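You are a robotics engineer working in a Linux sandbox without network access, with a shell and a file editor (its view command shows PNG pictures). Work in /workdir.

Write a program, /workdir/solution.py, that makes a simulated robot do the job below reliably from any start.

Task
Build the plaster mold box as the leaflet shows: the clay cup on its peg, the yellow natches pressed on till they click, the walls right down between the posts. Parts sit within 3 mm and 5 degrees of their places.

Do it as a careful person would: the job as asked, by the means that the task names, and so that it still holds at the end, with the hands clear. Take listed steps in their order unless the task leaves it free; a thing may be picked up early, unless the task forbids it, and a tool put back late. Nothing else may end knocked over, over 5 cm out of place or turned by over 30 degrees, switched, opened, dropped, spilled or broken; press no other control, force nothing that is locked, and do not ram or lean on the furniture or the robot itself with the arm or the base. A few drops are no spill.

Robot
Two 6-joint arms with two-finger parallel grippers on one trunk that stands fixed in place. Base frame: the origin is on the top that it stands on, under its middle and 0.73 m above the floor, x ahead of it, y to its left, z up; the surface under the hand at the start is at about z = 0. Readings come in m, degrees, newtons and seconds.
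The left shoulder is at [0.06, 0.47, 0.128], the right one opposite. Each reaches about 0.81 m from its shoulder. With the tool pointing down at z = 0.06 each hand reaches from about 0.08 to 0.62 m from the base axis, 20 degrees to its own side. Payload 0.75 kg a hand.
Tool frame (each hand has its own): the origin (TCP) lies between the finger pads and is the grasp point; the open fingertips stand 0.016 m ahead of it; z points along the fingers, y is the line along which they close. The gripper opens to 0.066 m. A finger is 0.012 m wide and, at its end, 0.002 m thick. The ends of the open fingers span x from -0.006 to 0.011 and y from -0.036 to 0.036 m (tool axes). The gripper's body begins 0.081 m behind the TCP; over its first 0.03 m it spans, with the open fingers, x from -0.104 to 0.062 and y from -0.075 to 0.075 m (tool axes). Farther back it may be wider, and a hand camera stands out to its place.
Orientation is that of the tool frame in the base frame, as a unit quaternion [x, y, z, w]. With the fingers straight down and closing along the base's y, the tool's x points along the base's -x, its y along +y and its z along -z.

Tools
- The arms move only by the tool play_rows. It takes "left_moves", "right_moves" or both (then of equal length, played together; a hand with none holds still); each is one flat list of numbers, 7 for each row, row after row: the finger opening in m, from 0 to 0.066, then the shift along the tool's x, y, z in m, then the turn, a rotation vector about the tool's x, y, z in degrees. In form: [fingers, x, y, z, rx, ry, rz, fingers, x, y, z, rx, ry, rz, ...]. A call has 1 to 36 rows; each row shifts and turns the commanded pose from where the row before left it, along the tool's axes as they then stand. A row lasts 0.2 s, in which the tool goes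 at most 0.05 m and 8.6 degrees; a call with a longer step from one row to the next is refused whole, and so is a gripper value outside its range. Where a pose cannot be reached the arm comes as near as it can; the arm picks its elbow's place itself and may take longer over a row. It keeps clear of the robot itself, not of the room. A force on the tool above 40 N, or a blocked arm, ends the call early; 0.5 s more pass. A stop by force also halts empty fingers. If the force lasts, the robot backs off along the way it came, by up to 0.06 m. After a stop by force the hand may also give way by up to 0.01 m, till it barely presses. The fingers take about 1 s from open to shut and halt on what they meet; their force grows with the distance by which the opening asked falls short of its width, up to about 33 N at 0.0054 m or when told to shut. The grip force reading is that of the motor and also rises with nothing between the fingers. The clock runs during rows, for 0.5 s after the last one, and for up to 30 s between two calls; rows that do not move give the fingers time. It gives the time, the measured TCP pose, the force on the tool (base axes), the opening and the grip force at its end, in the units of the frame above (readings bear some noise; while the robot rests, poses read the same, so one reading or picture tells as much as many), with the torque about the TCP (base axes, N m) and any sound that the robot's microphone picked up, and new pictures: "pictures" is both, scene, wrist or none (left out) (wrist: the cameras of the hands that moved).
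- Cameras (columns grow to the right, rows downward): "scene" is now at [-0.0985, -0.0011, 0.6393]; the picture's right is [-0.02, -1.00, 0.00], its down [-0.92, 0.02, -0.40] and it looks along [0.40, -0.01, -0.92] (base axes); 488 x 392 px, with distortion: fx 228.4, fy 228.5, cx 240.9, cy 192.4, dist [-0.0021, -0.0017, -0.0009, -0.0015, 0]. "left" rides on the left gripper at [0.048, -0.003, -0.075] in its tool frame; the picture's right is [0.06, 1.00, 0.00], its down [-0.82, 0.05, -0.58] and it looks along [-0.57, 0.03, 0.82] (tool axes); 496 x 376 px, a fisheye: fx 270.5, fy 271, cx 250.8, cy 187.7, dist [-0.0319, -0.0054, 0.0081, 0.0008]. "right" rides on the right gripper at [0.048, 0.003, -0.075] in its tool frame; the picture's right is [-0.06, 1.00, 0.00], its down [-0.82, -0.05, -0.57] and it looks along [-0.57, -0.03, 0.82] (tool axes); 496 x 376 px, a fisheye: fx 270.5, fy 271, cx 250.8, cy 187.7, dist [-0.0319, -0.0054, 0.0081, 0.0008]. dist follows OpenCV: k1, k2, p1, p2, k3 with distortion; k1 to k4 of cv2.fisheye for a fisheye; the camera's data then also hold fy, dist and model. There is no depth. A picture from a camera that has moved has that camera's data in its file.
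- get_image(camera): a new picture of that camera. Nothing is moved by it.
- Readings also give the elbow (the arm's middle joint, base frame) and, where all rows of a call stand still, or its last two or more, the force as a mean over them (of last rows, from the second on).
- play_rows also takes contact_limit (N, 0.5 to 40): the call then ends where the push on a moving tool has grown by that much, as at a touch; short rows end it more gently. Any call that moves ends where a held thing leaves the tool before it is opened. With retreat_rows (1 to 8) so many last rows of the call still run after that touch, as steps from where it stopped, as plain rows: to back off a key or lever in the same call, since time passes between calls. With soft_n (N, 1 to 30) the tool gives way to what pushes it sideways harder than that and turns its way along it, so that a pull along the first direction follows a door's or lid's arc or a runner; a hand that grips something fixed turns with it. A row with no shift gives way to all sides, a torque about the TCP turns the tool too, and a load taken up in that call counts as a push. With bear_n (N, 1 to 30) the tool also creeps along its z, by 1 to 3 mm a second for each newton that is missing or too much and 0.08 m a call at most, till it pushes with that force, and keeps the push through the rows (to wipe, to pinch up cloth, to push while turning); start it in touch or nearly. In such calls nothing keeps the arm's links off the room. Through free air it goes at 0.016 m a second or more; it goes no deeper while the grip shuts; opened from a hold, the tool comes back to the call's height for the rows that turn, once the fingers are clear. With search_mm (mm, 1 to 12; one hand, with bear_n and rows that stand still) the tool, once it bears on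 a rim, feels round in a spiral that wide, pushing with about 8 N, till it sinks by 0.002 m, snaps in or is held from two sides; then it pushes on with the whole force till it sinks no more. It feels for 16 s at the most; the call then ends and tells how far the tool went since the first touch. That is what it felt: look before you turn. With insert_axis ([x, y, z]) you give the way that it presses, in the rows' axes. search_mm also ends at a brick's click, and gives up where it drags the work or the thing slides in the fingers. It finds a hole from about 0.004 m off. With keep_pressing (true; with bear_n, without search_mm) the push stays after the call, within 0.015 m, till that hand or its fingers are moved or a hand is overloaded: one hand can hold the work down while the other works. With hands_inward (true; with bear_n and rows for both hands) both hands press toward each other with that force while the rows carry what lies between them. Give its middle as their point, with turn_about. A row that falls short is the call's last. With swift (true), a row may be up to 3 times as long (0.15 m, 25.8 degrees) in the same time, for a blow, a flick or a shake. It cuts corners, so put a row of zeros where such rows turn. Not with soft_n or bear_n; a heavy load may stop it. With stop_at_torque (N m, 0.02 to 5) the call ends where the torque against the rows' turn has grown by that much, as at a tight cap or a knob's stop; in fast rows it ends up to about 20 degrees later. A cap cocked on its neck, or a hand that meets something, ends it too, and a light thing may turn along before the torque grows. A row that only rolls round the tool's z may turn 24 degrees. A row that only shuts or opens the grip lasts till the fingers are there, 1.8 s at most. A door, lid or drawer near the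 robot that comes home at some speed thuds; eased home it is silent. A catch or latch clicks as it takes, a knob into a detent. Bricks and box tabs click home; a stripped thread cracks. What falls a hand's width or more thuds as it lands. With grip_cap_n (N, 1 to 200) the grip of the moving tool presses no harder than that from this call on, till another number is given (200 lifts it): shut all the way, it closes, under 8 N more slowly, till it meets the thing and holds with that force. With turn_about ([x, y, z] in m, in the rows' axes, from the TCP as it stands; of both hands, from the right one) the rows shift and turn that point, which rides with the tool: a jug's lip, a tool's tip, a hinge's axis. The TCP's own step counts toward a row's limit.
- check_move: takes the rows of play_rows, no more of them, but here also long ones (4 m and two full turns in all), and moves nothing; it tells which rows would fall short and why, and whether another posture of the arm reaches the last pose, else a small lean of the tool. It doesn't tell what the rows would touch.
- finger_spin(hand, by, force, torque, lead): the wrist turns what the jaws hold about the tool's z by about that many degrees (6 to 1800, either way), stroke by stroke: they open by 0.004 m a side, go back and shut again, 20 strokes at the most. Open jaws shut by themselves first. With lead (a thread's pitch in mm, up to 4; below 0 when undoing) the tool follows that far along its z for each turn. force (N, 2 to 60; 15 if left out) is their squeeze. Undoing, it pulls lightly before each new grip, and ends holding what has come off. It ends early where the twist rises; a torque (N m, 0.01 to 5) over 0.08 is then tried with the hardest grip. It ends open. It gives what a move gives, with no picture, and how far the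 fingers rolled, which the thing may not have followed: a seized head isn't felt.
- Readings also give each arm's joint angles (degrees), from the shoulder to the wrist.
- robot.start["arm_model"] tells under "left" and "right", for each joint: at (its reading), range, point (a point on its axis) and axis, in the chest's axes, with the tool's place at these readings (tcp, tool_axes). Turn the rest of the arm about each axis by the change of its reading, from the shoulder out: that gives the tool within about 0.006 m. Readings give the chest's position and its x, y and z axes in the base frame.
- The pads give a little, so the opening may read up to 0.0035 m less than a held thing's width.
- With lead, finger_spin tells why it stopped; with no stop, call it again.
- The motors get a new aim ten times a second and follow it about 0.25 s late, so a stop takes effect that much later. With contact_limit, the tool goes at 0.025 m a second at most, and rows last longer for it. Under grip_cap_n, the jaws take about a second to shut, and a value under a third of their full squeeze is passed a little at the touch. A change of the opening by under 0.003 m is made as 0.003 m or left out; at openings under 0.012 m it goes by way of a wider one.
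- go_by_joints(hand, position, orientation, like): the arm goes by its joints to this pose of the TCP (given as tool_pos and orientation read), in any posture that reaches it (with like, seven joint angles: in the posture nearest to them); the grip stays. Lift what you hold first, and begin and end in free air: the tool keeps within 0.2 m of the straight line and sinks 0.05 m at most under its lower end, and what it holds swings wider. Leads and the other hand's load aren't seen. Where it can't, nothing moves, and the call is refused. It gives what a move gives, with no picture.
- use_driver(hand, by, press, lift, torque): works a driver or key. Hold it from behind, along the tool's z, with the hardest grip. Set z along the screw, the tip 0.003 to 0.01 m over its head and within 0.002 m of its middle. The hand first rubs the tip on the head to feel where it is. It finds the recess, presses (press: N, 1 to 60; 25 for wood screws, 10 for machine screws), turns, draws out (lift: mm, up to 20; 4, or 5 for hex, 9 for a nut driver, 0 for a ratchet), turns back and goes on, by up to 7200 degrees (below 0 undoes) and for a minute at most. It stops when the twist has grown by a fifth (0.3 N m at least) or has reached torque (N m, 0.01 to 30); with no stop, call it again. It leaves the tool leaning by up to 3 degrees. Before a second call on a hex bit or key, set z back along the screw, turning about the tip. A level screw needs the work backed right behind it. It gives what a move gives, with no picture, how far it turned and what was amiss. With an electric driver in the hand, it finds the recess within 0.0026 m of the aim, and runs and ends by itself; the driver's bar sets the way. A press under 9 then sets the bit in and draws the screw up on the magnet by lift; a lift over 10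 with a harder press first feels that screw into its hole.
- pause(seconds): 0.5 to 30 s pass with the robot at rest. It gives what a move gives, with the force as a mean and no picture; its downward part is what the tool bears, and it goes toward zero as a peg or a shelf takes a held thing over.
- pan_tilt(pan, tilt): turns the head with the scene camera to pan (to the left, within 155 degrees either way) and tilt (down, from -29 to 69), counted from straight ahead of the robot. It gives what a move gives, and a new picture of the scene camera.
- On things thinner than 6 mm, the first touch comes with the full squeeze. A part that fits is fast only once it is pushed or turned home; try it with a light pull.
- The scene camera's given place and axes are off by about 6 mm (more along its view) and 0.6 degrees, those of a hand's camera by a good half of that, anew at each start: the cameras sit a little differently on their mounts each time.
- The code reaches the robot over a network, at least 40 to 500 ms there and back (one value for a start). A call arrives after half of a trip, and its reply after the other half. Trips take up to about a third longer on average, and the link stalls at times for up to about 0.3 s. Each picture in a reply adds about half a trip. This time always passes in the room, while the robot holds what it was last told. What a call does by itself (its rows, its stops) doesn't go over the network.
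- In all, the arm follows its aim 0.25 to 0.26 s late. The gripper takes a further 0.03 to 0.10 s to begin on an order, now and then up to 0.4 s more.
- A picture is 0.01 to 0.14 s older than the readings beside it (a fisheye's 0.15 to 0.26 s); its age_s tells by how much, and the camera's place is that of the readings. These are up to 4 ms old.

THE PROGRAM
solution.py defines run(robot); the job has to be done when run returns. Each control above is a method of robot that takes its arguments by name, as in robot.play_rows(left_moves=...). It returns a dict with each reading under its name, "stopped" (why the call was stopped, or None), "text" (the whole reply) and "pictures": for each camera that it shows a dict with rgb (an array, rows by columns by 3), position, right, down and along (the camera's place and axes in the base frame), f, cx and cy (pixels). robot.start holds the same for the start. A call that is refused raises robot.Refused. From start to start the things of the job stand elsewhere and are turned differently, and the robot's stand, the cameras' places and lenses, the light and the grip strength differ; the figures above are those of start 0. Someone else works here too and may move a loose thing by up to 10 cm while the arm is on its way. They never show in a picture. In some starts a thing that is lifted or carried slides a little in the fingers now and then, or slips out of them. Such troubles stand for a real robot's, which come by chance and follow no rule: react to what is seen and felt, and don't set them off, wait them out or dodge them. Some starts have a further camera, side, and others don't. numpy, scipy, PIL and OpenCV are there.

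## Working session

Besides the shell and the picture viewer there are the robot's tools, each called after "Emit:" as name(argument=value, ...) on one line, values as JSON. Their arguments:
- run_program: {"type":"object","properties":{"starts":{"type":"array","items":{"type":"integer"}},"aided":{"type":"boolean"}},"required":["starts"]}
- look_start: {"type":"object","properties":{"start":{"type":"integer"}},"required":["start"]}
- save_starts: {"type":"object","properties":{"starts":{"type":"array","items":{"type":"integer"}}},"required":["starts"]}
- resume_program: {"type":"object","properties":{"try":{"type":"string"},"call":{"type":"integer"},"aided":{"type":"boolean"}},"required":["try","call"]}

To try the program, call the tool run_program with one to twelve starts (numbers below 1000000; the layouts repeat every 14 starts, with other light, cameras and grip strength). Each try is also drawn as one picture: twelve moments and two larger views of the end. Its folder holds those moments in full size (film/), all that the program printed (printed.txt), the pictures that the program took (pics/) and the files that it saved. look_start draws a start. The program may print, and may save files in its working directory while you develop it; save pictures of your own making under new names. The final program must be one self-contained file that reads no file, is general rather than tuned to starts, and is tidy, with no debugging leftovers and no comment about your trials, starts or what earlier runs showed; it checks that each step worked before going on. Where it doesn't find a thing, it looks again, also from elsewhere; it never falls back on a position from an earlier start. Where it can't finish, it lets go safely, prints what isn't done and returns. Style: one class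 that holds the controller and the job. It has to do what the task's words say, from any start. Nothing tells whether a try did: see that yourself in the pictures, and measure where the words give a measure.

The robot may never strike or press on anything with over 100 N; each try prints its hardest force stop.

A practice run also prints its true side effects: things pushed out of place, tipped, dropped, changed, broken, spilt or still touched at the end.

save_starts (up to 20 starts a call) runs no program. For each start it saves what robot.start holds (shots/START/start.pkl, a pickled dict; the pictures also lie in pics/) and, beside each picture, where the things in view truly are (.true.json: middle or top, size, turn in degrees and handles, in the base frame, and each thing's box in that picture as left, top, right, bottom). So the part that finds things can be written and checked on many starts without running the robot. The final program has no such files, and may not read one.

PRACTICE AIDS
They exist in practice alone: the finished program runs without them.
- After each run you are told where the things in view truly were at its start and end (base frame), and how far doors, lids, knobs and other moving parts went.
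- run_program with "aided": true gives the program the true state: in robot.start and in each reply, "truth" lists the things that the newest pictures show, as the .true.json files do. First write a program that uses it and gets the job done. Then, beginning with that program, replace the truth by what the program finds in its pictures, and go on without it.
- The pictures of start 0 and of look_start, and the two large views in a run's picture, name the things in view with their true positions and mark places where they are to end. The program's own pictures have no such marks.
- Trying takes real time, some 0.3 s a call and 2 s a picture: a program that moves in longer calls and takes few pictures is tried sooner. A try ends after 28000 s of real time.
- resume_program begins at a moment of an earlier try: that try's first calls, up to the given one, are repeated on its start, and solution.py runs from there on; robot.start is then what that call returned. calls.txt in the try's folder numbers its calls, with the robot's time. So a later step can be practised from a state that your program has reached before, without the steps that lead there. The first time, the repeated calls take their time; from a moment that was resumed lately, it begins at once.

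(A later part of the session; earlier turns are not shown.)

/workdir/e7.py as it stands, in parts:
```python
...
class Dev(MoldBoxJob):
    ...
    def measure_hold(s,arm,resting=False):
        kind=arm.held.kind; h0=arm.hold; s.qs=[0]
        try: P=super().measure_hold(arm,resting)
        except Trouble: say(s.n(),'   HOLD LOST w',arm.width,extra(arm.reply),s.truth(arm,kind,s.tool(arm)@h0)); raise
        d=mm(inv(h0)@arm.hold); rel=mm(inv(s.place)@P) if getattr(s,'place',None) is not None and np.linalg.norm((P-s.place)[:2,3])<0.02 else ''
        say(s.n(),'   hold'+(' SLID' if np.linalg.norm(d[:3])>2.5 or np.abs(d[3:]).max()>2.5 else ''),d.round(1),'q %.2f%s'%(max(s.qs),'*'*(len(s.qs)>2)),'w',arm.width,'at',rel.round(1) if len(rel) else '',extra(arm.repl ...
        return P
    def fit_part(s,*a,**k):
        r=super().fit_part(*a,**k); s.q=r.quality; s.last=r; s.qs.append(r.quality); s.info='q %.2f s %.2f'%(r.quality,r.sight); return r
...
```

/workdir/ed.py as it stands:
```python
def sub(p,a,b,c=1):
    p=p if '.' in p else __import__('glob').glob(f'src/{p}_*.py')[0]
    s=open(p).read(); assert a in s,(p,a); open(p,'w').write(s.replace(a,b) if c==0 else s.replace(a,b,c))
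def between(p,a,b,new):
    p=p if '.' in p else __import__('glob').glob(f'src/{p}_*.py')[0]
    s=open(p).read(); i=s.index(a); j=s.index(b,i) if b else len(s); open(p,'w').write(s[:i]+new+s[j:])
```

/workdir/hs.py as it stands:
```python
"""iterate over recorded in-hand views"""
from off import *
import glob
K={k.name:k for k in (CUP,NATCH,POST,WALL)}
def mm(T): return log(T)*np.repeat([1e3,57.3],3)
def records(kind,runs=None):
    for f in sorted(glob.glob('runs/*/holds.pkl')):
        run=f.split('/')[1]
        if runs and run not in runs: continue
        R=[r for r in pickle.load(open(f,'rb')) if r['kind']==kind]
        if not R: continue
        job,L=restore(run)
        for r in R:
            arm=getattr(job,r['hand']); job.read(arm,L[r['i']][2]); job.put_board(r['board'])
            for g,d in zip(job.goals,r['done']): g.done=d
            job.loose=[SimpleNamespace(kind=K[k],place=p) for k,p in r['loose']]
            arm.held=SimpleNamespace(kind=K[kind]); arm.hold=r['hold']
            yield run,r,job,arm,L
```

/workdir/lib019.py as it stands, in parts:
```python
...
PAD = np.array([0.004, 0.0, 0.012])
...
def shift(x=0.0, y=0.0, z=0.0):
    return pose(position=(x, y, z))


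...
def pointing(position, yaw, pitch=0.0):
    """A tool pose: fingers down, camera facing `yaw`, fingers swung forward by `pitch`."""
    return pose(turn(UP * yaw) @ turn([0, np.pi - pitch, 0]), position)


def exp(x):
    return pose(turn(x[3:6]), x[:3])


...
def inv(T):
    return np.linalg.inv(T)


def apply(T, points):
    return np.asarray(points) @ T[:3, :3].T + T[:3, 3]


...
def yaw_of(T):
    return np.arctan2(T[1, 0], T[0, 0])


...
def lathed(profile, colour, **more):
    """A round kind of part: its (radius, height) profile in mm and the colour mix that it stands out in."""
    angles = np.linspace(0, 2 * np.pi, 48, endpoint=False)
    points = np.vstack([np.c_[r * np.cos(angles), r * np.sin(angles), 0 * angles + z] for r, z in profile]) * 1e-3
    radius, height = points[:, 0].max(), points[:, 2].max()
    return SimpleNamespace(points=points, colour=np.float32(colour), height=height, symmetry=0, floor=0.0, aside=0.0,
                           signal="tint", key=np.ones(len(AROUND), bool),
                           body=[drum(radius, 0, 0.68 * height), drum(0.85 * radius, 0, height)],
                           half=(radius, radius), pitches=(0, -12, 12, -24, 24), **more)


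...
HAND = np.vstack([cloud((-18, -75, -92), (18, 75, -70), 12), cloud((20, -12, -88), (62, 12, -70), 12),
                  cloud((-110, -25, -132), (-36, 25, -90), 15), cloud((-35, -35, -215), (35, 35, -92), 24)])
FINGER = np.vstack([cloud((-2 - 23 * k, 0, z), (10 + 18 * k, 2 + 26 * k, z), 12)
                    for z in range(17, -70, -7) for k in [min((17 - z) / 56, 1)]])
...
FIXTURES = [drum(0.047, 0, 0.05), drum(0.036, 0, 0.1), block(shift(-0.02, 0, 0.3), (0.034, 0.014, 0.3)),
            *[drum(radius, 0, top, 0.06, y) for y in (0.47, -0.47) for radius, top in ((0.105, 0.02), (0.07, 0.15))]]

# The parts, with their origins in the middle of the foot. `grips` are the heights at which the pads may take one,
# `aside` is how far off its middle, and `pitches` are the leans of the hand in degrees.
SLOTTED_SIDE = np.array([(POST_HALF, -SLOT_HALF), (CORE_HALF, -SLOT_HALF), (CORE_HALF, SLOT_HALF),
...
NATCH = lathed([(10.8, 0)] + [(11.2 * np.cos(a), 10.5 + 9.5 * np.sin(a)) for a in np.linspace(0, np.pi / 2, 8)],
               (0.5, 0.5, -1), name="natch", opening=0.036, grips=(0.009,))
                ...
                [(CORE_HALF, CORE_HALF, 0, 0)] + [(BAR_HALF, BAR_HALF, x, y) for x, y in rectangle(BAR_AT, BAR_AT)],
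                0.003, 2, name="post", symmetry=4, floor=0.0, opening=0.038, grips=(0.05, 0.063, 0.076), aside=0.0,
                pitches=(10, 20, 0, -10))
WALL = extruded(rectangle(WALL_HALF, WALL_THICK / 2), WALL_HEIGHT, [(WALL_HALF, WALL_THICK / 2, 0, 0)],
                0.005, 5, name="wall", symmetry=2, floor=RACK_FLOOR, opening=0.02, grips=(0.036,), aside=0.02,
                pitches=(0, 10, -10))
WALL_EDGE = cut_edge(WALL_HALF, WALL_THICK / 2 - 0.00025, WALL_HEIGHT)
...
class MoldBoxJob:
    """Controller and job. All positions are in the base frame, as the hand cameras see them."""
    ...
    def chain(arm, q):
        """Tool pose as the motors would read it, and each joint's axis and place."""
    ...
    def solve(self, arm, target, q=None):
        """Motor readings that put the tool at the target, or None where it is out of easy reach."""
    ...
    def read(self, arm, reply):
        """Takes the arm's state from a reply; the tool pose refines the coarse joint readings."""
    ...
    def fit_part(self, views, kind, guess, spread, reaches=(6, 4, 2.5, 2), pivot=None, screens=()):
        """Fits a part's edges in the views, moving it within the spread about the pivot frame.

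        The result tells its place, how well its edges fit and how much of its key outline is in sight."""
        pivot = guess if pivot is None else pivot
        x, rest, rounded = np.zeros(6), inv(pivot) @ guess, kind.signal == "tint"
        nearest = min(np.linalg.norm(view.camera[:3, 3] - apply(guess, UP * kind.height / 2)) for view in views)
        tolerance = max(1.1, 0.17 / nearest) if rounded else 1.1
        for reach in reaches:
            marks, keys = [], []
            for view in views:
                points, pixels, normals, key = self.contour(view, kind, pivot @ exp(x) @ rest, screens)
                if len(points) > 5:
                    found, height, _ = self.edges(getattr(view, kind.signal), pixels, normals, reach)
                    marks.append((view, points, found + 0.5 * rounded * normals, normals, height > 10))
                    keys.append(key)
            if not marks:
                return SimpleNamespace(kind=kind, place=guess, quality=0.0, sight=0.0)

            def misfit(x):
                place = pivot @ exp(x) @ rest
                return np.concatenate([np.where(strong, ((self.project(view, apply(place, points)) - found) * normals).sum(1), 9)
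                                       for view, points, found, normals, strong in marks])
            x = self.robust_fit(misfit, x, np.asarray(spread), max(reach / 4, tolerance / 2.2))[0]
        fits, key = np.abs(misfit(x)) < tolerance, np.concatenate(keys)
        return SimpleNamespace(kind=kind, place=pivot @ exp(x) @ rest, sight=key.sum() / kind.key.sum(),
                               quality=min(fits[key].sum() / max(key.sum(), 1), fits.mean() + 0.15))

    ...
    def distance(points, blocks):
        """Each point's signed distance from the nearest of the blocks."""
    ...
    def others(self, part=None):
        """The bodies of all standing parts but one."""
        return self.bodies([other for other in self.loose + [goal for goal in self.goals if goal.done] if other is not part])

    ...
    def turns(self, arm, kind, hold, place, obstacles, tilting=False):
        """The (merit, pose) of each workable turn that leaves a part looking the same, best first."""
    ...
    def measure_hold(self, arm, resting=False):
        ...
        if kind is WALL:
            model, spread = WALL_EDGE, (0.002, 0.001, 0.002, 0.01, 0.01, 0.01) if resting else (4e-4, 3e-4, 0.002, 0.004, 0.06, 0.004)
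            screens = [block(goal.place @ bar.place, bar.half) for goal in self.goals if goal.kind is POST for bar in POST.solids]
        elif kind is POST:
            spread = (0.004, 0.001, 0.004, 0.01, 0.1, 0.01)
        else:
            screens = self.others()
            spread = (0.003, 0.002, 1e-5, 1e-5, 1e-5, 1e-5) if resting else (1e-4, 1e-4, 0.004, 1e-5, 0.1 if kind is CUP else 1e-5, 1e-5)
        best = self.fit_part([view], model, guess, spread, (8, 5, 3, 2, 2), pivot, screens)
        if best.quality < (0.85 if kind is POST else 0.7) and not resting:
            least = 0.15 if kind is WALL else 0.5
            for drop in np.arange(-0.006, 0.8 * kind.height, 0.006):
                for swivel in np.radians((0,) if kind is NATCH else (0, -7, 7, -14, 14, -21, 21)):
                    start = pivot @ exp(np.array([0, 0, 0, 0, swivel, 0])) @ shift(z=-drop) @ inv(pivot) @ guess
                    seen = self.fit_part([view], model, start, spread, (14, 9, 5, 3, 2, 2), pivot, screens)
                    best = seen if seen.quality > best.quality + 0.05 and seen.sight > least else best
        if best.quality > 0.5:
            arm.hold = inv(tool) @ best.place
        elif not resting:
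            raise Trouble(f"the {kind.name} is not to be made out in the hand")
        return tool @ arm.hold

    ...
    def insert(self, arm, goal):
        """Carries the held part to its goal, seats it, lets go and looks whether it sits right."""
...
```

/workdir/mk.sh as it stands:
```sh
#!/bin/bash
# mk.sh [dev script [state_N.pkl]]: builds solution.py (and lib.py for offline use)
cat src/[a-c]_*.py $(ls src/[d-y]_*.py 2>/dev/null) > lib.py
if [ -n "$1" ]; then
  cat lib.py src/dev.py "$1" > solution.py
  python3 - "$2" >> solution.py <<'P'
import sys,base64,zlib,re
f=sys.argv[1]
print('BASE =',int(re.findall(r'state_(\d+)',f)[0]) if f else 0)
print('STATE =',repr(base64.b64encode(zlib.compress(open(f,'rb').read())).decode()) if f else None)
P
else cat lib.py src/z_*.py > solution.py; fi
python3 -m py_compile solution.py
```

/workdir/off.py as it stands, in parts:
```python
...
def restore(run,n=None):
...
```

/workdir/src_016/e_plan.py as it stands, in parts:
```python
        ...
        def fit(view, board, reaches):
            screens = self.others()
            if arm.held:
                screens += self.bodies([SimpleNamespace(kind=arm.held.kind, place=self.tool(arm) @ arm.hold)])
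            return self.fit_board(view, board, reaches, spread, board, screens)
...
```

View /workdir/v/a.png

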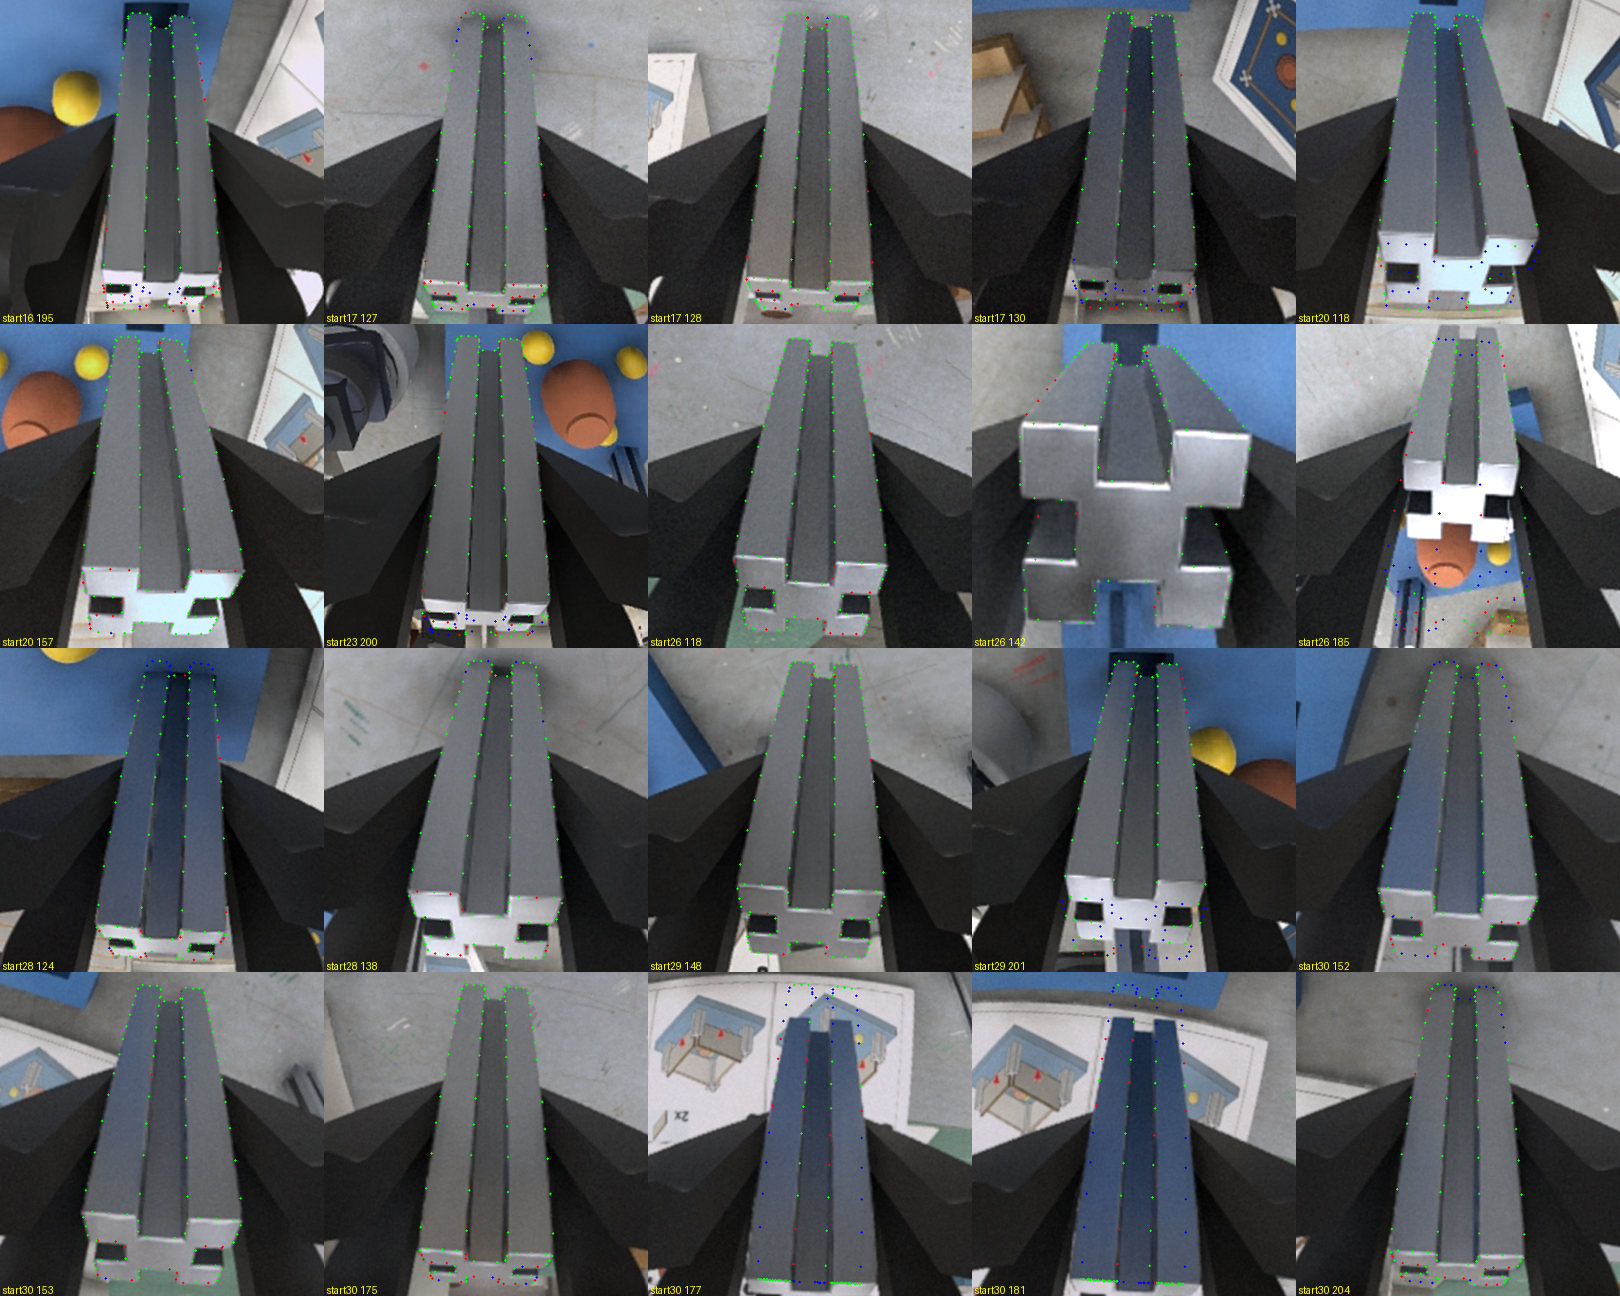

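```bash
cd /workdir && grep -E "SURVEY|PICK|TROUBLE|carried|recheck" runs/019_start21/dev.txt | cut -c1-420 | sed -n '1p;16,26p'; sed -n '104,112p' runs/019_start21/calls.txt | cut -c1-200; cat e8.py; cat > t42.py <<'E'
from off import *
job,L=restore('019_start21',100)
for i in range(100,112):
    n,k,o=L[i]
    if n=='check_move': print(i,n,o['text'][:300]); continue
    job.read(job.left,o); T=job.chain(job.left,job.left.q)[0]
    print(i,n,len(k.get('left_moves',[]))//7,(T[:3,3]*1e3).round(1),np.degrees(job.left.q).round(1),[l for l in o['text'].split('\n') if 'reach' in l])
print([(p.kind.name,(p.place[:2,3]*1e3).round()) for p in job.loose])
E
python3 t42.py
```

```text
32 SURVEY left [('cup', 9, 110), ('natch', 122, 148), ('natch', 25, 269), ('natch', 73, 334), ('post', 275, 263), ('post', 329, 301), ('post', 121, 303), ('post', 187, 121)]
93    carried 2 [-0.6  0.3  0.7 -0.   0.1 -0.1]
106 PICK left natch [ 73. 334.   0. -60.] pitch -0 h 9 t 295.0
108    recheck [-0.1  0.9  0. ] q 1.00 s 1.00
109    recheck [-0.   0.4 -0. ] q 0.95 s 1.00
110 TROUBLE Trouble('the left arm was stopped on its way') ["left hand out of reach, approached as far as the arm can: row 1 (row 1: the arm would meet the robot's body; short by 0.003 m and 0.0 degrees)"]
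118 SURVEY left [('natch', 73, 333), ('post', 186, 121), ('post', 275, 263), ('post', 329, 301), ('post', 121, 303)]
126 TROUBLE Trouble('no natch is found that the left hand can take') ["left hand would fall short: row 9, 10, 11 (row 9: the arm would meet the robot's body; short by 0.019 m and 0.0 degrees; no clear posture reaches the last pose from here; it does with the tool turned by [10.0, 9.0, 6.0] degrees about the base axes)"]
132 SURVEY left [('natch', 73, 333), ('post', 187, 121), ('post', 275, 263), ('post', 329, 301), ('post', 121, 303)]
140 TROUBLE Trouble('no natch is found that the left hand can take') ["left hand would fall short: row 9, 10, 11 (row 9: the arm would meet the robot's body; short by 0.018 m and 0.0 degrees; no clear posture reaches the last pose from here; it does with the tool turned by [10.0, 9.0, 6.0] degrees about the base axes)"]
146 SURVEY left [('natch', 73, 334), ('post', 186, 121), ('post', 275, 263), ('post', 121, 303), ('post', 329, 302)]
154 TROUBLE Trouble('no natch is found that the left hand can take') ["left hand would fall short: row 9, 10, 11 (row 9: the arm would meet the robot's body; short by 0.019 m and 0.0 degrees; no clear posture reaches the last pose from here; it does with the tool turned by [10.0, 9.0, 6.0] degrees about the base axes)"]
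104 295.0 s play_rows
105 296.5 s check_move
106 296.8 s check_move
107 298.0 s play_rows
108 303.8 s play_rows
109 307.5 s play_rows
110 308.5 s play_rows
111 312.1 s play_rows
112 313.0 s go_by_joints
class Dev(MoldBoxJob):
    def main(s):
        arm=s.left; first=0
        s.fingers(arm,0.036)
        s.travel(arm,pointing((0.12,0.3,0.14),D(-90)))
        for az in (-108,-45):
          for r in (0.125,0.14,0.155):
            for pitch in (0,-12,12):
                out=[]
                for yaw in range(-90,270,30):
                    p=np.array([0.06+r*np.cos(D(az)),0.47+r*np.sin(D(az)),0.009])
                    hold=shift(*PAD)@inv(pointing((0,0,0.009),0,D(pitch)))
                    place=standing(p[0],p[1],0,D(az+yaw))
                    m=s.merit0(arm,hold,place)
                    try:
                        path=s.swing(arm,s.raised(place)@inv(hold)); down=s.line(arm,place@inv(hold),0.03,path[-1])
                    except Trouble: out.append('  noIK '); continue
                    path=path[::-4][::-1]+down
                    o=s.robot.check_move(**s.rows(arm,[q+s.sag(arm,q) for q in path]))
                    t=o['text']
                    import re
                    sh=re.findall(r'short by ([\d.]+) m',t)
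                    if first<1 or (sh and first<3): say(list(o.keys()),t,len(path)); first+=1
                    out.append('%3d%s%3d'%(m*1e3,'|' if 'body' in t or not sh else '?',max(map(float,sh))*1e3) if sh else '%3d| ok'%(m*1e3))
                say(az,r,'%3d'%pitch,*out)
    def merit0(s,arm,hold,place):
        fingers = FINGER + (0, 0.018, 0)
        return s.distance(apply(place@inv(hold), np.r_[HAND, fingers, fingers * (1, -1, 1)]),FIXTURES).min()
100 play_rows 4 [213.6  20.   52.3] [ 73.   28.8  82.9  -4.6  68.3 117.7] []
101 play_rows 15 [214.3  18.6  40.7] [ 72.9  29.8  83.7  -4.6  66.4 117.7] []
102 play_rows 4 [214.3  18.4  40.6] [ 72.9  29.7  83.7  -4.6  66.3 117.6] []
103 play_rows 3 [216.2  17.1  41. ] [ 72.8  29.7  83.7  -4.8  65.7 117.8] []
104 play_rows 14 [216.   15.8 141.6] [ 72.9  24.7  72.1  -4.6  82.5 117.4] []
105 check_move left hand would fall short: row 12, 13 (row 12: the arm would meet the robot's body; short by 0.007 m and 0.0 degrees; no clear posture reaches the last pose from here; it does with the tool turned by [11.0, 10.0, 1.0] degrees about the base axes)
106 check_move every row is in reach
107 play_rows 3 [216.   15.7 141.9] [ 72.9  24.6  72.1  -4.6  82.4 117.5] []
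108 play_rows 25 [ 86.1 328.9 144.8] [ 85.2 -41.4 140.7  -4.2  80.5  25.2] []
109 play_rows 14 [ 85.2 330.7  45.4] [ 85.2 -31.5 156.1  -4.7  55.5  25.6] []
110 play_rows 5 [ 84.8 330.1  38.9] [ 85.  -30.5 157.   -4.5  53.2  25.3] ["left hand out of reach, approached as far as the arm can: row 1 (row 1: the arm would meet the robot's body; short by 0.003 m and 0.0 degrees)"]
111 play_rows 14 [ 86.5 331.4 141.3] [ 85.  -41.6 141.5  -4.2  80.3  24.7] []
[('natch', array([122., 148.])), ('natch', array([ 73., 334.])), ('post', array([275., 263.])), ('post', array([329., 301.])), ('post', array([121., 303.])), ('post', array([187., 121.]))]
```

```bash
cd /workdir && cat > t43.py <<'E'
from off import *
job,L=restore('019_start21',105)
arm=job.left; job.read(arm,L[104][2]); goal=job.goals[3]; print([g.done for g in job.goals], np.degrees(arm.limits).round().tolist())
part=[p for p in job.loose if p.kind is NATCH and p.place[1,3]>0.3][0]
job.loose=[p for p in job.loose if p.kind is not NATCH or p is part]
for pitch in (0,-12,-24,-32,12,24,36):
    hold=shift(*PAD)@inv(pointing((0,0,0.009),0,np.radians(pitch)))
    th=job.turns(arm,NATCH,hold,goal.place,job.others())
    print('pitch',pitch,'there',[round(t[0],1) for t in th[:1]])
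    for m,P in job.turns(arm,NATCH,hold,part.place,job.others(part)):
        tool=P@inv(hold); f=FINGER+(0,0.018,0); pts=apply(tool,np.r_[HAND,f,f*(1,-1,1)])
        print('   yaw %4.0f merit %5.1f body %3.0f room %3.0f'%(np.degrees(yaw_of(P)),m,job.distance(pts,FIXTURES).min()*1e3,job.distance(pts,job.others(part)).min()*1e3),np.degrees(job.solve(arm,tool)).round())
E
python3 t43.py; cat runs/018*/dev.txt | cut -c1-150 | tail -19
```

```text
[True, True, True, False, False, False, False, False, False, False, False, False] [[-175.0, 175.0], [-104.0, 70.0], [2.0, 178.0], [-175.0, 175.0], [-105.0, 126.0], [-175.0, 175.0]]
pitch 0 there [np.float64(23.3)]
   yaw  -45 merit  13.3 body   7 room  10 [ 85. -26. 159.  -4.  47.  40.]
   yaw  -60 merit  12.4 body  10 room   4 [ 85. -26. 159.  -4.  47.  25.]
   yaw  -30 merit  10.7 body   5 room  13 [ 85. -27. 159.  -4.  47.  55.]
pitch -12 there [np.float64(23.9)]
   yaw  -30 merit   8.1 body   6 room   2 [ 73. -18. 155.   5.  53.  36.]
pitch -24 there [np.float64(21.9)]
   yaw -150 merit  12.4 body   6 room   9 [111. -10. 152. -22.  59. -27.]
   yaw -165 merit  10.2 body   4 room  20 [116. -13. 155. -26.  57. -34.]
   yaw -135 merit   9.2 body   9 room   2 [105.  -8. 149. -18.  60. -21.]
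pitch -32 there [np.float64(21.5)]
   yaw -150 merit  13.7 body   7 room  16 [115.  -3. 149. -24.  63. -21.]
   yaw -135 merit  13.4 body  10 room   6 [109.  -1. 145. -20.  65. -16.]
   yaw -165 merit  12.2 body   6 room  25 [122.  -7. 152. -29.  61. -26.]
pitch 12 there [np.float64(24.3)]
pitch 24 there [np.float64(24.1)]
   yaw   30 merit  11.3 body   5 room   5 [109. -12. 152. -23.  59. 151.]
pitch 36 there [np.float64(22.4)]
   yaw   30 merit  13.5 body   7 room  16 [116.  -2. 148. -26.  66. 160.]
   yaw   45 merit  12.7 body  10 room   5 [109.   1. 145. -21.  68. 165.]
   yaw   15 merit  12.1 body   6 room  25 [123.  -5. 152. -31.  64. 156.]
['stopped', 'text', 'left hand would fall short', 'pictures'] left hand would fall short: row 5, 6, 7, 8 (row 5: the arm would meet the robot's body; 
-108 0.125   0 -19|  8 -11|  9   0|  9  -2|  5   0| 24 -11| 10 -19|  9 -17|  8 -32|  6   noIK  -32|  8 -17|  8
-108 0.125 -12 -19| 10  -3| 11   1| 10  12| ok   1| 17  -3| 10 -19|  9 -31|  8 -32| 26   noIK  -32|  9 -31| 12
-108 0.125  12 -19|  8 -27|  8 -11| 27 -22|  4 -11|  9 -27| 13 -19| 10  -4|  9 -20|  6   noIK  -20|  5  -4|  8
-108 0.14   0  -4| 14   2| 12  11|  6  12| ok  11|  8   2| 13  -4| 10  -3| 14 -24| 26   noIK  -24| 27  -3| 17
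-108 0.14 -12  -4| 20   8| 12  15| ok  27| ok  15| ok   8| 26  -4|  6 -16| 15 -24|  7   noIK  -24| 15 -16| 27
-108 0.14  12  -4|  6 -12| 12   0| 26  -7|  5   0|  8 -12| 22  -4| 22   7| 16 -15|  3   noIK  -15| 18   7|  5
-108 0.155   0  10| 26  16| 11  25| ok  27| ok  25| ok  16|  6  10| 27  11| 15 -13| 17   noIK  -13| 18  11| 17
-108 0.155 -12  10| 11  21| 24  29| ok  42| ok  29| ok  21| ok  10| 22  -1| 22 -17| 14   noIK  -17| 20  -1|  5
-108 0.155  12  10| 11   2| 17  15|  6   7|  9  15| 11   2| 23  10|  9  20|  8  -1| ok   noIK   -1| ok  20| 21
-45 0.125   0 -19|  5 -11|  5   0|  3  -2| 12   0|  4 -11| 27 -19|  4 -17| 26 -32| 18   noIK  -32|  3 -17|  3
-45 0.125 -12 -19|  7  -3|  5   1| 21  12| ok   1| 26  -3|  3 -19|  4 -31| 26 -32| 18   noIK  -32|  5 -31|  6
-45 0.125  12 -19|  4 -27|  3 -11| 11 -22|  7 -11|  6 -27|  5 -19|  5  -4| 28 -20| 25   noIK  -20|  3  -4| 27
-45 0.14   0  -4|  9   2| 25  11| 20  12| ok  11| 14   2| 12  -4|  6  -3|  5 -24| 12   noIK  -24|  4  -3| 13
-45 0.14 -12  -4| 19   8| 21  15| ok  27| ok  15| 13   8| 28  -4|  4 -16|  8 -24| 23   noIK  -24| 14 -16| 20
-45 0.14  12  -4|  5 -12|  6   0| 12  -7| 27   0|  6 -12| 20  -4| 13   7|  6 -15| ok   noIK  -15| 10   7|  5
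-45 0.155   0  10|  3  16| 25  25| ok  27| ok  25| 13  16|  4  10| 23  11|  9 -13| ok   noIK  -13| 24  11| 12
-45 0.155 -12  10|  8  21|  6  29| ok  42| ok  29| ok  21| 14  10| 18  -1| 17 -17|  7   noIK  -17| 19  -1| 24
-45 0.155  12  10| 20   2| 11  15| 24   7|  3  15|  8   2| 22  10|  8  20| 23  -1| ok   noIK   -1| ok  20| 26
```

```bash
cd /workdir && grep -hE "SLID|LOST|TROUBLE" runs/017_start*/dev.txt | cut -c1-150 | grep -v "at \[" | head -40; grep -B7 -A3 "^185 " runs/019_start26/dev.txt | cut -c1-150; tail -12 runs/017_start23/dev.txt | cut -c1-100 | head -0; grep -B12 -m1 TROUBLE runs/017_start23/dev.txt | cut -c1-170
```

```text
88 TROUBLE Trouble('the left arm was stopped on its way') ["left hand out of reach, approached as far as the arm can: row 9 (row 9: the arm would meet
102 TROUBLE Trouble('the left arm was stopped on its way') ["left hand out of reach, approached as far as the arm can: row 8 (row 8: the arm would mee
116 TROUBLE Trouble('the left arm was stopped on its way') ["left hand out of reach, approached as far as the arm can: row 9 (row 9: the arm would mee
130 TROUBLE Trouble('the left arm was stopped on its way') ["left hand out of reach, approached as far as the arm can: row 8 (row 8: the arm would mee
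144 TROUBLE Trouble('the left arm was stopped on its way') ["left hand out of reach, approached as far as the arm can: row 8 (row 8: the arm would mee
57 TROUBLE Trouble('a post is no longer where it was') []
68 TROUBLE Trouble('a post is no longer where it was') []
79 TROUBLE Trouble('a post is no longer where it was') []
90 TROUBLE Trouble('a post is no longer where it was') []
101 TROUBLE Trouble('a post is no longer where it was') []
40    hold SLID [-0.1 -0.  -4.9  0.   0.3  0. ] q 0.87 w 0.0488 at   [175, -17, 145, -91.0, 1]
171    hold SLID [  5.2  -0.6 -27.4  -0.4  -4.2  -0.2] q 0.98* w 0.0235 at   [115, 307, 146, -105.0, 4]
91 TROUBLE Trouble('a post is no longer where it was') []
103 TROUBLE Trouble('the natch is no longer where it was') []
105 TROUBLE Trouble('the left arm was stopped on its way') ["left hand out of reach, approached as far as the arm can: row 1 (row 1: the arm would mee
120 TROUBLE Trouble('the left arm was stopped on its way') ["left hand out of reach, approached as far as the arm can: row 1 (row 1: the arm would mee
135 TROUBLE Trouble('the left arm was stopped on its way') ["left hand out of reach, approached as far as the arm can: row 1 (row 1: the arm would mee
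149 TROUBLE Trouble('the left arm was stopped on its way') ["left hand out of reach, approached as far as the arm can: row 9 (row 9: the arm would mee
163 TROUBLE Trouble('the left arm was stopped on its way') ["left hand out of reach, approached as far as the arm can: row 9 (row 9: the arm would mee
114    hold SLID [ 0.3  0.5 -2.8  0.5 -0.2 -0.1] q 0.88* w 0.0234 at   [244, -35, 169, -90.0, 1]
210    HOLD LOST w 0.005 [] [243, -18, 66, 90.0, 1]
210 TROUBLE Trouble('the wall is not to be made out in the hand') []
315 TROUBLE Trouble('the wall does not go into its slots') []
435 TROUBLE Trouble('the wall does not go into its slots') []
513    hold SLID [ 19.8  -0.    5.1  -0.  -21.    0.1] q 0.79* w 0.005 at   [244, -16, 66, -90.0, 0]
523 TROUBLE Trouble('the right arm cannot reach its goal') []
634 TROUBLE Trouble('the wall does not go into its slots') []
35 TROUBLE Trouble('the cup is no longer where it was') []
54    hold SLID [-0.5 -0.  -4.9 -0.   1.4  0. ] q 0.90 w 0.0491 at   [173, -16, 145, -60.0, 2]
177      board [ 0.5 -0.  -0.3  0.   0.   0. ] 158/195
177 SITS far left post True [-0.1 -0.8 -0.4 -0.4  0.2 -1. ] q 0.93 s 2.00 [244, 103, 59, -91.0, 0]
178 PICK left post [ 248.  210.   -0. -113.] pitch 10 h 50 t 514.5
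180    recheck [-0.3 -0.2 -0.7] q 1.00 s 1.00
181    recheck [-0.3  0.2  0.6] q 1.00 s 1.00
183    carried 2 [0.  0.9 0.3 0.2 0.  0.2]
184    hold [ 0.8  0.3 -0.7 -0.6  0.  -0.1] q 0.96 w 0.0236 at   [252, 208, 49, -113.0, 0]
185    hold SLID [ -0.1   1.5 -25.    1.1  -0.2   0.1] q 1.00* w 0.0236 at   [252, 208, 149, -113.0, 1]
187    hold [ 0.   0.  -0.4  0.   0.2  0.1] q 0.98 w 0.0236 at   [105, 102, 174, -90.0, 0]
187      board [0.7 0.1 0.  0.  0.  0.2] 110/145
188    hold [-0.1  0.   0.1  0.   0.  -0. ] q 1.00 w 0.0236 at [ 0.6  2.6 49.8  7.  -6.8 -0.1]  [101, 109, 109, -90.0, 10]
197    hold [-0.1 -0.  -0.1  0.   0.1  0. ] q 1.00 w 0.005 at [ 0.7 -0.  82.8  0.  -0.1 -0.1]  [244, -17, 148, 90.0, 0]
197      board [ 0.2  0.1  0.1  0.  -0.   0.1] q 0.98 s 0.27
198    hold [-0.1 -0.   0.1 -0.   0.1 -0. ] q 1.00 w 0.005 at [-0.9 -0.  71.6 -0.   0.2 -0.1]  [244, -18, 137, 90.0, 0]
199    hold [-0.  0. -0.  0. -0.  0.] q 1.00 w 0.005 at [-0.6  0.2 62.4  0.1  0.3 -0. ]  [244, -17, 128, 90.0, 0]
203      board [-0.2 -0.9  0.2  0.1 -0.   0.1] q 0.80 s 0.34
203      board [-0.  -0.4  0.3  0.1 -0.  -0.1] q 0.90 s 0.42
203 SITS far wall True [ 0.   0.5  2.  -0.3  0.4 -0.1] q 0.91 s 1.52 [243, -18, 66, 90.0, 0]
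204 PICK left wall [248. -17.  28. -90.] pitch -0 h 36 t 518.5
206    recheck [ 0.  0. -0.] q 1.00 s 0.77
207    recheck [ 0.  -0.4  0.1] q 0.98 s 0.77
209    carried 2 [-0.3 -0.6  0.3  0.   0.  -0. ]
210    HOLD LOST w 0.005 [] [243, -18, 66, 90.0, 1]
210 TROUBLE Trouble('the wall is not to be made out in the hand') []
```

```bash
cd /workdir && cp -r src src_019 && cat > /tmp/ed1.py <<'E'
import sys; sys.path.insert(0,'/workdir')
from ed import *
# --- kinds
sub('a','symmetry=0, floor=0.0, aside=0.0,','symmetry=0, floor=0.0,')
sub('a','pitches=(0, -12, 12, -24, 24), **more)','pitches=(0, -12, 12, -24, 24, -32, 36), **more)')
sub('a','''`grips` are the heights at which the pads may take one,
# `aside` is how far off its middle, and `pitches` are the leans of the hand in degrees.''','''`grips` are the heights at which the pads may take one,
# and `pitches` are the leans of the hand in degrees.''')
sub('a','grips=(0.05, 0.063, 0.076), aside=0.0,','grips=(0.05, 0.063, 0.076),')
sub('a','''grips=(0.036,), aside=0.02,
                pitches=(0, 10, -10))''','''grips=(0.036,),
                pitches=(0, 10))''')
# --- fit_part
sub('d','return SimpleNamespace(kind=kind, place=guess, quality=0.0, sight=0.0)','return SimpleNamespace(kind=kind, place=guess, quality=0.0, match=0.0, sight=0.0)')
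sub('d','''                               quality=min(fits[key].sum() / max(key.sum(), 1), fits.mean() + 0.15))''','''                               quality=min(fits[key].sum() / max(key.sum(), 1), fits.mean() + 0.15),
                               match=np.mean([fits[group].mean() for group in (key, ~key) if group.any()]))''')
sub('d','''The result tells its place, how well its edges fit and how much of its key outline is in sight."""''','''The result tells its place, the share of its key outline that is in sight and the share of that which fits
        (quality), and the mean of that share and the one of its other edges (match)."""''')
between('f','        best = self.fit_part([view], model, guess, spread, (8, 5, 3, 2, 2), pivot, screens)','        return tool @ arm.hold','''        reaches = (14, 9, 5, 3, 2, 2)
        best = self.fit_part([view], model, guess, spread, reaches[kind is not WALL:], pivot, screens)
        if best.match < (0.85 if kind.symmetry else 0.7) and not resting:
            starts = [pivot @ exp(np.array([0, 0, 0, 0, swivel, 0])) @ shift(z=-drop) @ inv(pivot) @ guess
                      for drop in np.arange(-0.006, 0.8 * kind.height, 0.006)
                      for swivel in np.radians((0,) if kind is NATCH else (0, -7, 7, -14, 14, -21, 21))]
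            fits = [self.fit_part([view], model, start, spread, reaches, pivot, screens) for start in starts]
            best = max([best] + [fit for fit in fits if fit.match > best.match + 0.06
                                 and fit.sight > (0.15 if kind is WALL else 0.5)], key=lambda fit: fit.match)
        if best.match > 0.6:
            arm.hold = inv(tool) @ best.place
''')
E
python3 /tmp/ed1.py && ./mk.sh e7.py && cat > t44.py <<'E'
from hs import *
import sys,time
for kind in sys.argv[1:]:
    n=m=0;M=[]
    for run,r,job,arm,L in records(kind):
        F=[]; f0=MoldBoxJob.fit_part
        def spy(*a,**k): F.append(f0(job,*a,**k)); return F[-1]
        job.fit_part=spy
        job.measure_hold(arm,r['resting']); n+=1; m+=len(F)>1
        d=mm(inv(r['hold'])@arm.hold); e=mm(inv(r.get('after',r['hold']))@arm.hold); top=max(f.match for f in F); M.append(top)
        if np.abs(e).max()>1.0 or top<0.75: print(run,r['i'],r['resting'],'moved',d.round(1),'vs old',e.round(1),'m0 %.2f top %.2f'%(F[0].match,top))
    print(kind,n,'multi',m,np.percentile(M,[0,1,5,25,50]))
E
export OMP_NUM_THREADS=1; python3 t44.py post > /tmp/a.txt 2>&1 & python3 t44.py wall cup natch > /tmp/b.txt 2>&1; wait; cat /tmp/a.txt /tmp/b.txt
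```

```text
019_start16 148 False moved [ 0.4  0.1 -0.1  0.  -0.1 -0.1] vs old [ 0.  0. -0.  0. -0.  0.] m0 0.74 top 0.74
019_start17 127 True moved [-1.8 -0.1 -0.2 -0.   1.5  0. ] vs old [-0.  -0.   0.  -0.   0.1 -0. ] m0 0.74 top 0.74
019_start23 136 False moved [ 0.8  0.1  0.1  0.1 -0.6 -0.1] vs old [ 0.  0.  0. -0. -0.  0.] m0 0.74 top 0.74
019_start26 128 False moved [ 1.6  0.2  0.   0.3 -1.9  0.1] vs old [-1.1 -0.1 -0.1 -0.1  0.7 -0.1] m0 0.81 top 0.85
019_start26 168 False moved [-0.   0.  -0.1 -0.   0.1 -0.1] vs old [ 1.2 -0.   0.1 -0.  -1.   0. ] m0 0.91 top 0.91
019_start30 141 False moved [ 0.7  0.1  0.1 -0.  -0.4  0.1] vs old [ 0.  0.  0.  0. -0. -0.] m0 0.73 top 0.73
019_start30 175 False moved [-1.2 -0.2 -0.  -0.1  0.6  0. ] vs old [ 11.8  -0.1   8.8  -0.3 -18.3   0. ] m0 0.83 top 0.83
019_start30 177 False moved [ 11.8  -0.    8.9  -0.2 -18.1   0.1] vs old [ 12.3   0.    8.6  -0.1 -18.    0.1] m0 0.60 top 0.84
019_start30 194 False moved [ 1.5  0.2  0.1  0.1 -1.2  0.1] vs old [-0. -0.  0. -0. -0. -0.] m0 0.73 top 0.73
019_start31 180 True moved [ 0.2  0.1 -0.5 -0.1  0.3  0. ] vs old [ 0. -0. -0. -0.  0.  0.] m0 0.73 top 0.73
post 311 multi 66 [0.73 0.74 0.78 0.86 0.91]
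019_start16 342 True moved [-0.3  0.6  0.1 -0.1  0.3  0.5] vs old [ 0.  -0.  -0.1  0.   0.  -0. ] m0 0.65 top 0.65
019_start23 250 True moved [-0.  -0.   0.6  0.  -0.   0.1] vs old [-0.  -0.   0.6  0.  -0.   0.1] m0 0.73 top 0.73
019_start26 236 True moved [-0.1  0.7  0.5 -0.2  0.  -0.2] vs old [-0.1  0.7  0.5 -0.2  0.  -0.2] m0 0.65 top 0.65
019_start28 237 False moved [-0.  -0.1 -0.8  0.   0.  -0. ] vs old [-0.  -0.1 -0.8  0.   0.  -0. ] m0 0.71 top 0.71
019_start28 237 False moved [-0.  -0.1 -0.8  0.   0.  -0. ] vs old [-0.  -0.1 -0.8  0.   0.  -0. ] m0 0.71 top 0.71
019_start30 229 True moved [-0.3 -0.2  0.4  0.2  0.3 -0.4] vs old [ 0.  0. -0.  0. -0.  0.] m0 0.64 top 0.64
019_start30 251 True moved [ 0.5  0.2  1.4 -0.1 -0.2 -0.1] vs old [ 0.5  0.2  1.4 -0.1 -0.2 -0.1] m0 0.60 top 0.60
019_start31 233 True moved [ 0.5  0.6  1.2 -0.1 -0.1  0.2] vs old [ 0.5  0.6  1.2 -0.1 -0.1  0.2] m0 0.63 top 0.63
019_start32 309 False moved [ 1.1 -0.1 -1.1 -0.1 -1.1 -0.1] vs old [ 1.1 -0.1 -1.2 -0.  -1.3 -0. ] m0 0.81 top 0.96
019_start32 315 False moved [-0.2 -0.  -2.3  0.   0.  -0.1] vs old [ 0.2 -0.1 -2.6 -0.  -0.3 -0.1] m0 0.83 top 0.92
wall 300 multi 15 [0.6  0.65 0.83 0.91 0.95]
cup 62 multi 0 [0.78 0.79 0.85 0.88 0.9 ]
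019_start31 63 False moved [ 0.  -0.  -0.7  0.  -0.  -0. ] vs old [ 0.  0. -0.  0. -0. -0.] m0 0.68 top 0.70
019_start31 79 True moved [ 0.3 -0.4 -0.   0.  -0.   0. ] vs old [-0.  0. -0. -0. -0.  0.] m0 0.63 top 0.63
019_start31 98 True moved [ 0.  0.  0. -0.  0.  0.] vs old [-0.4  0.2  0.  -0.   0.   0. ] m0 0.60 top 0.60
natch 140 multi 1 [0.6  0.66 0.78 0.87 0.92]
```

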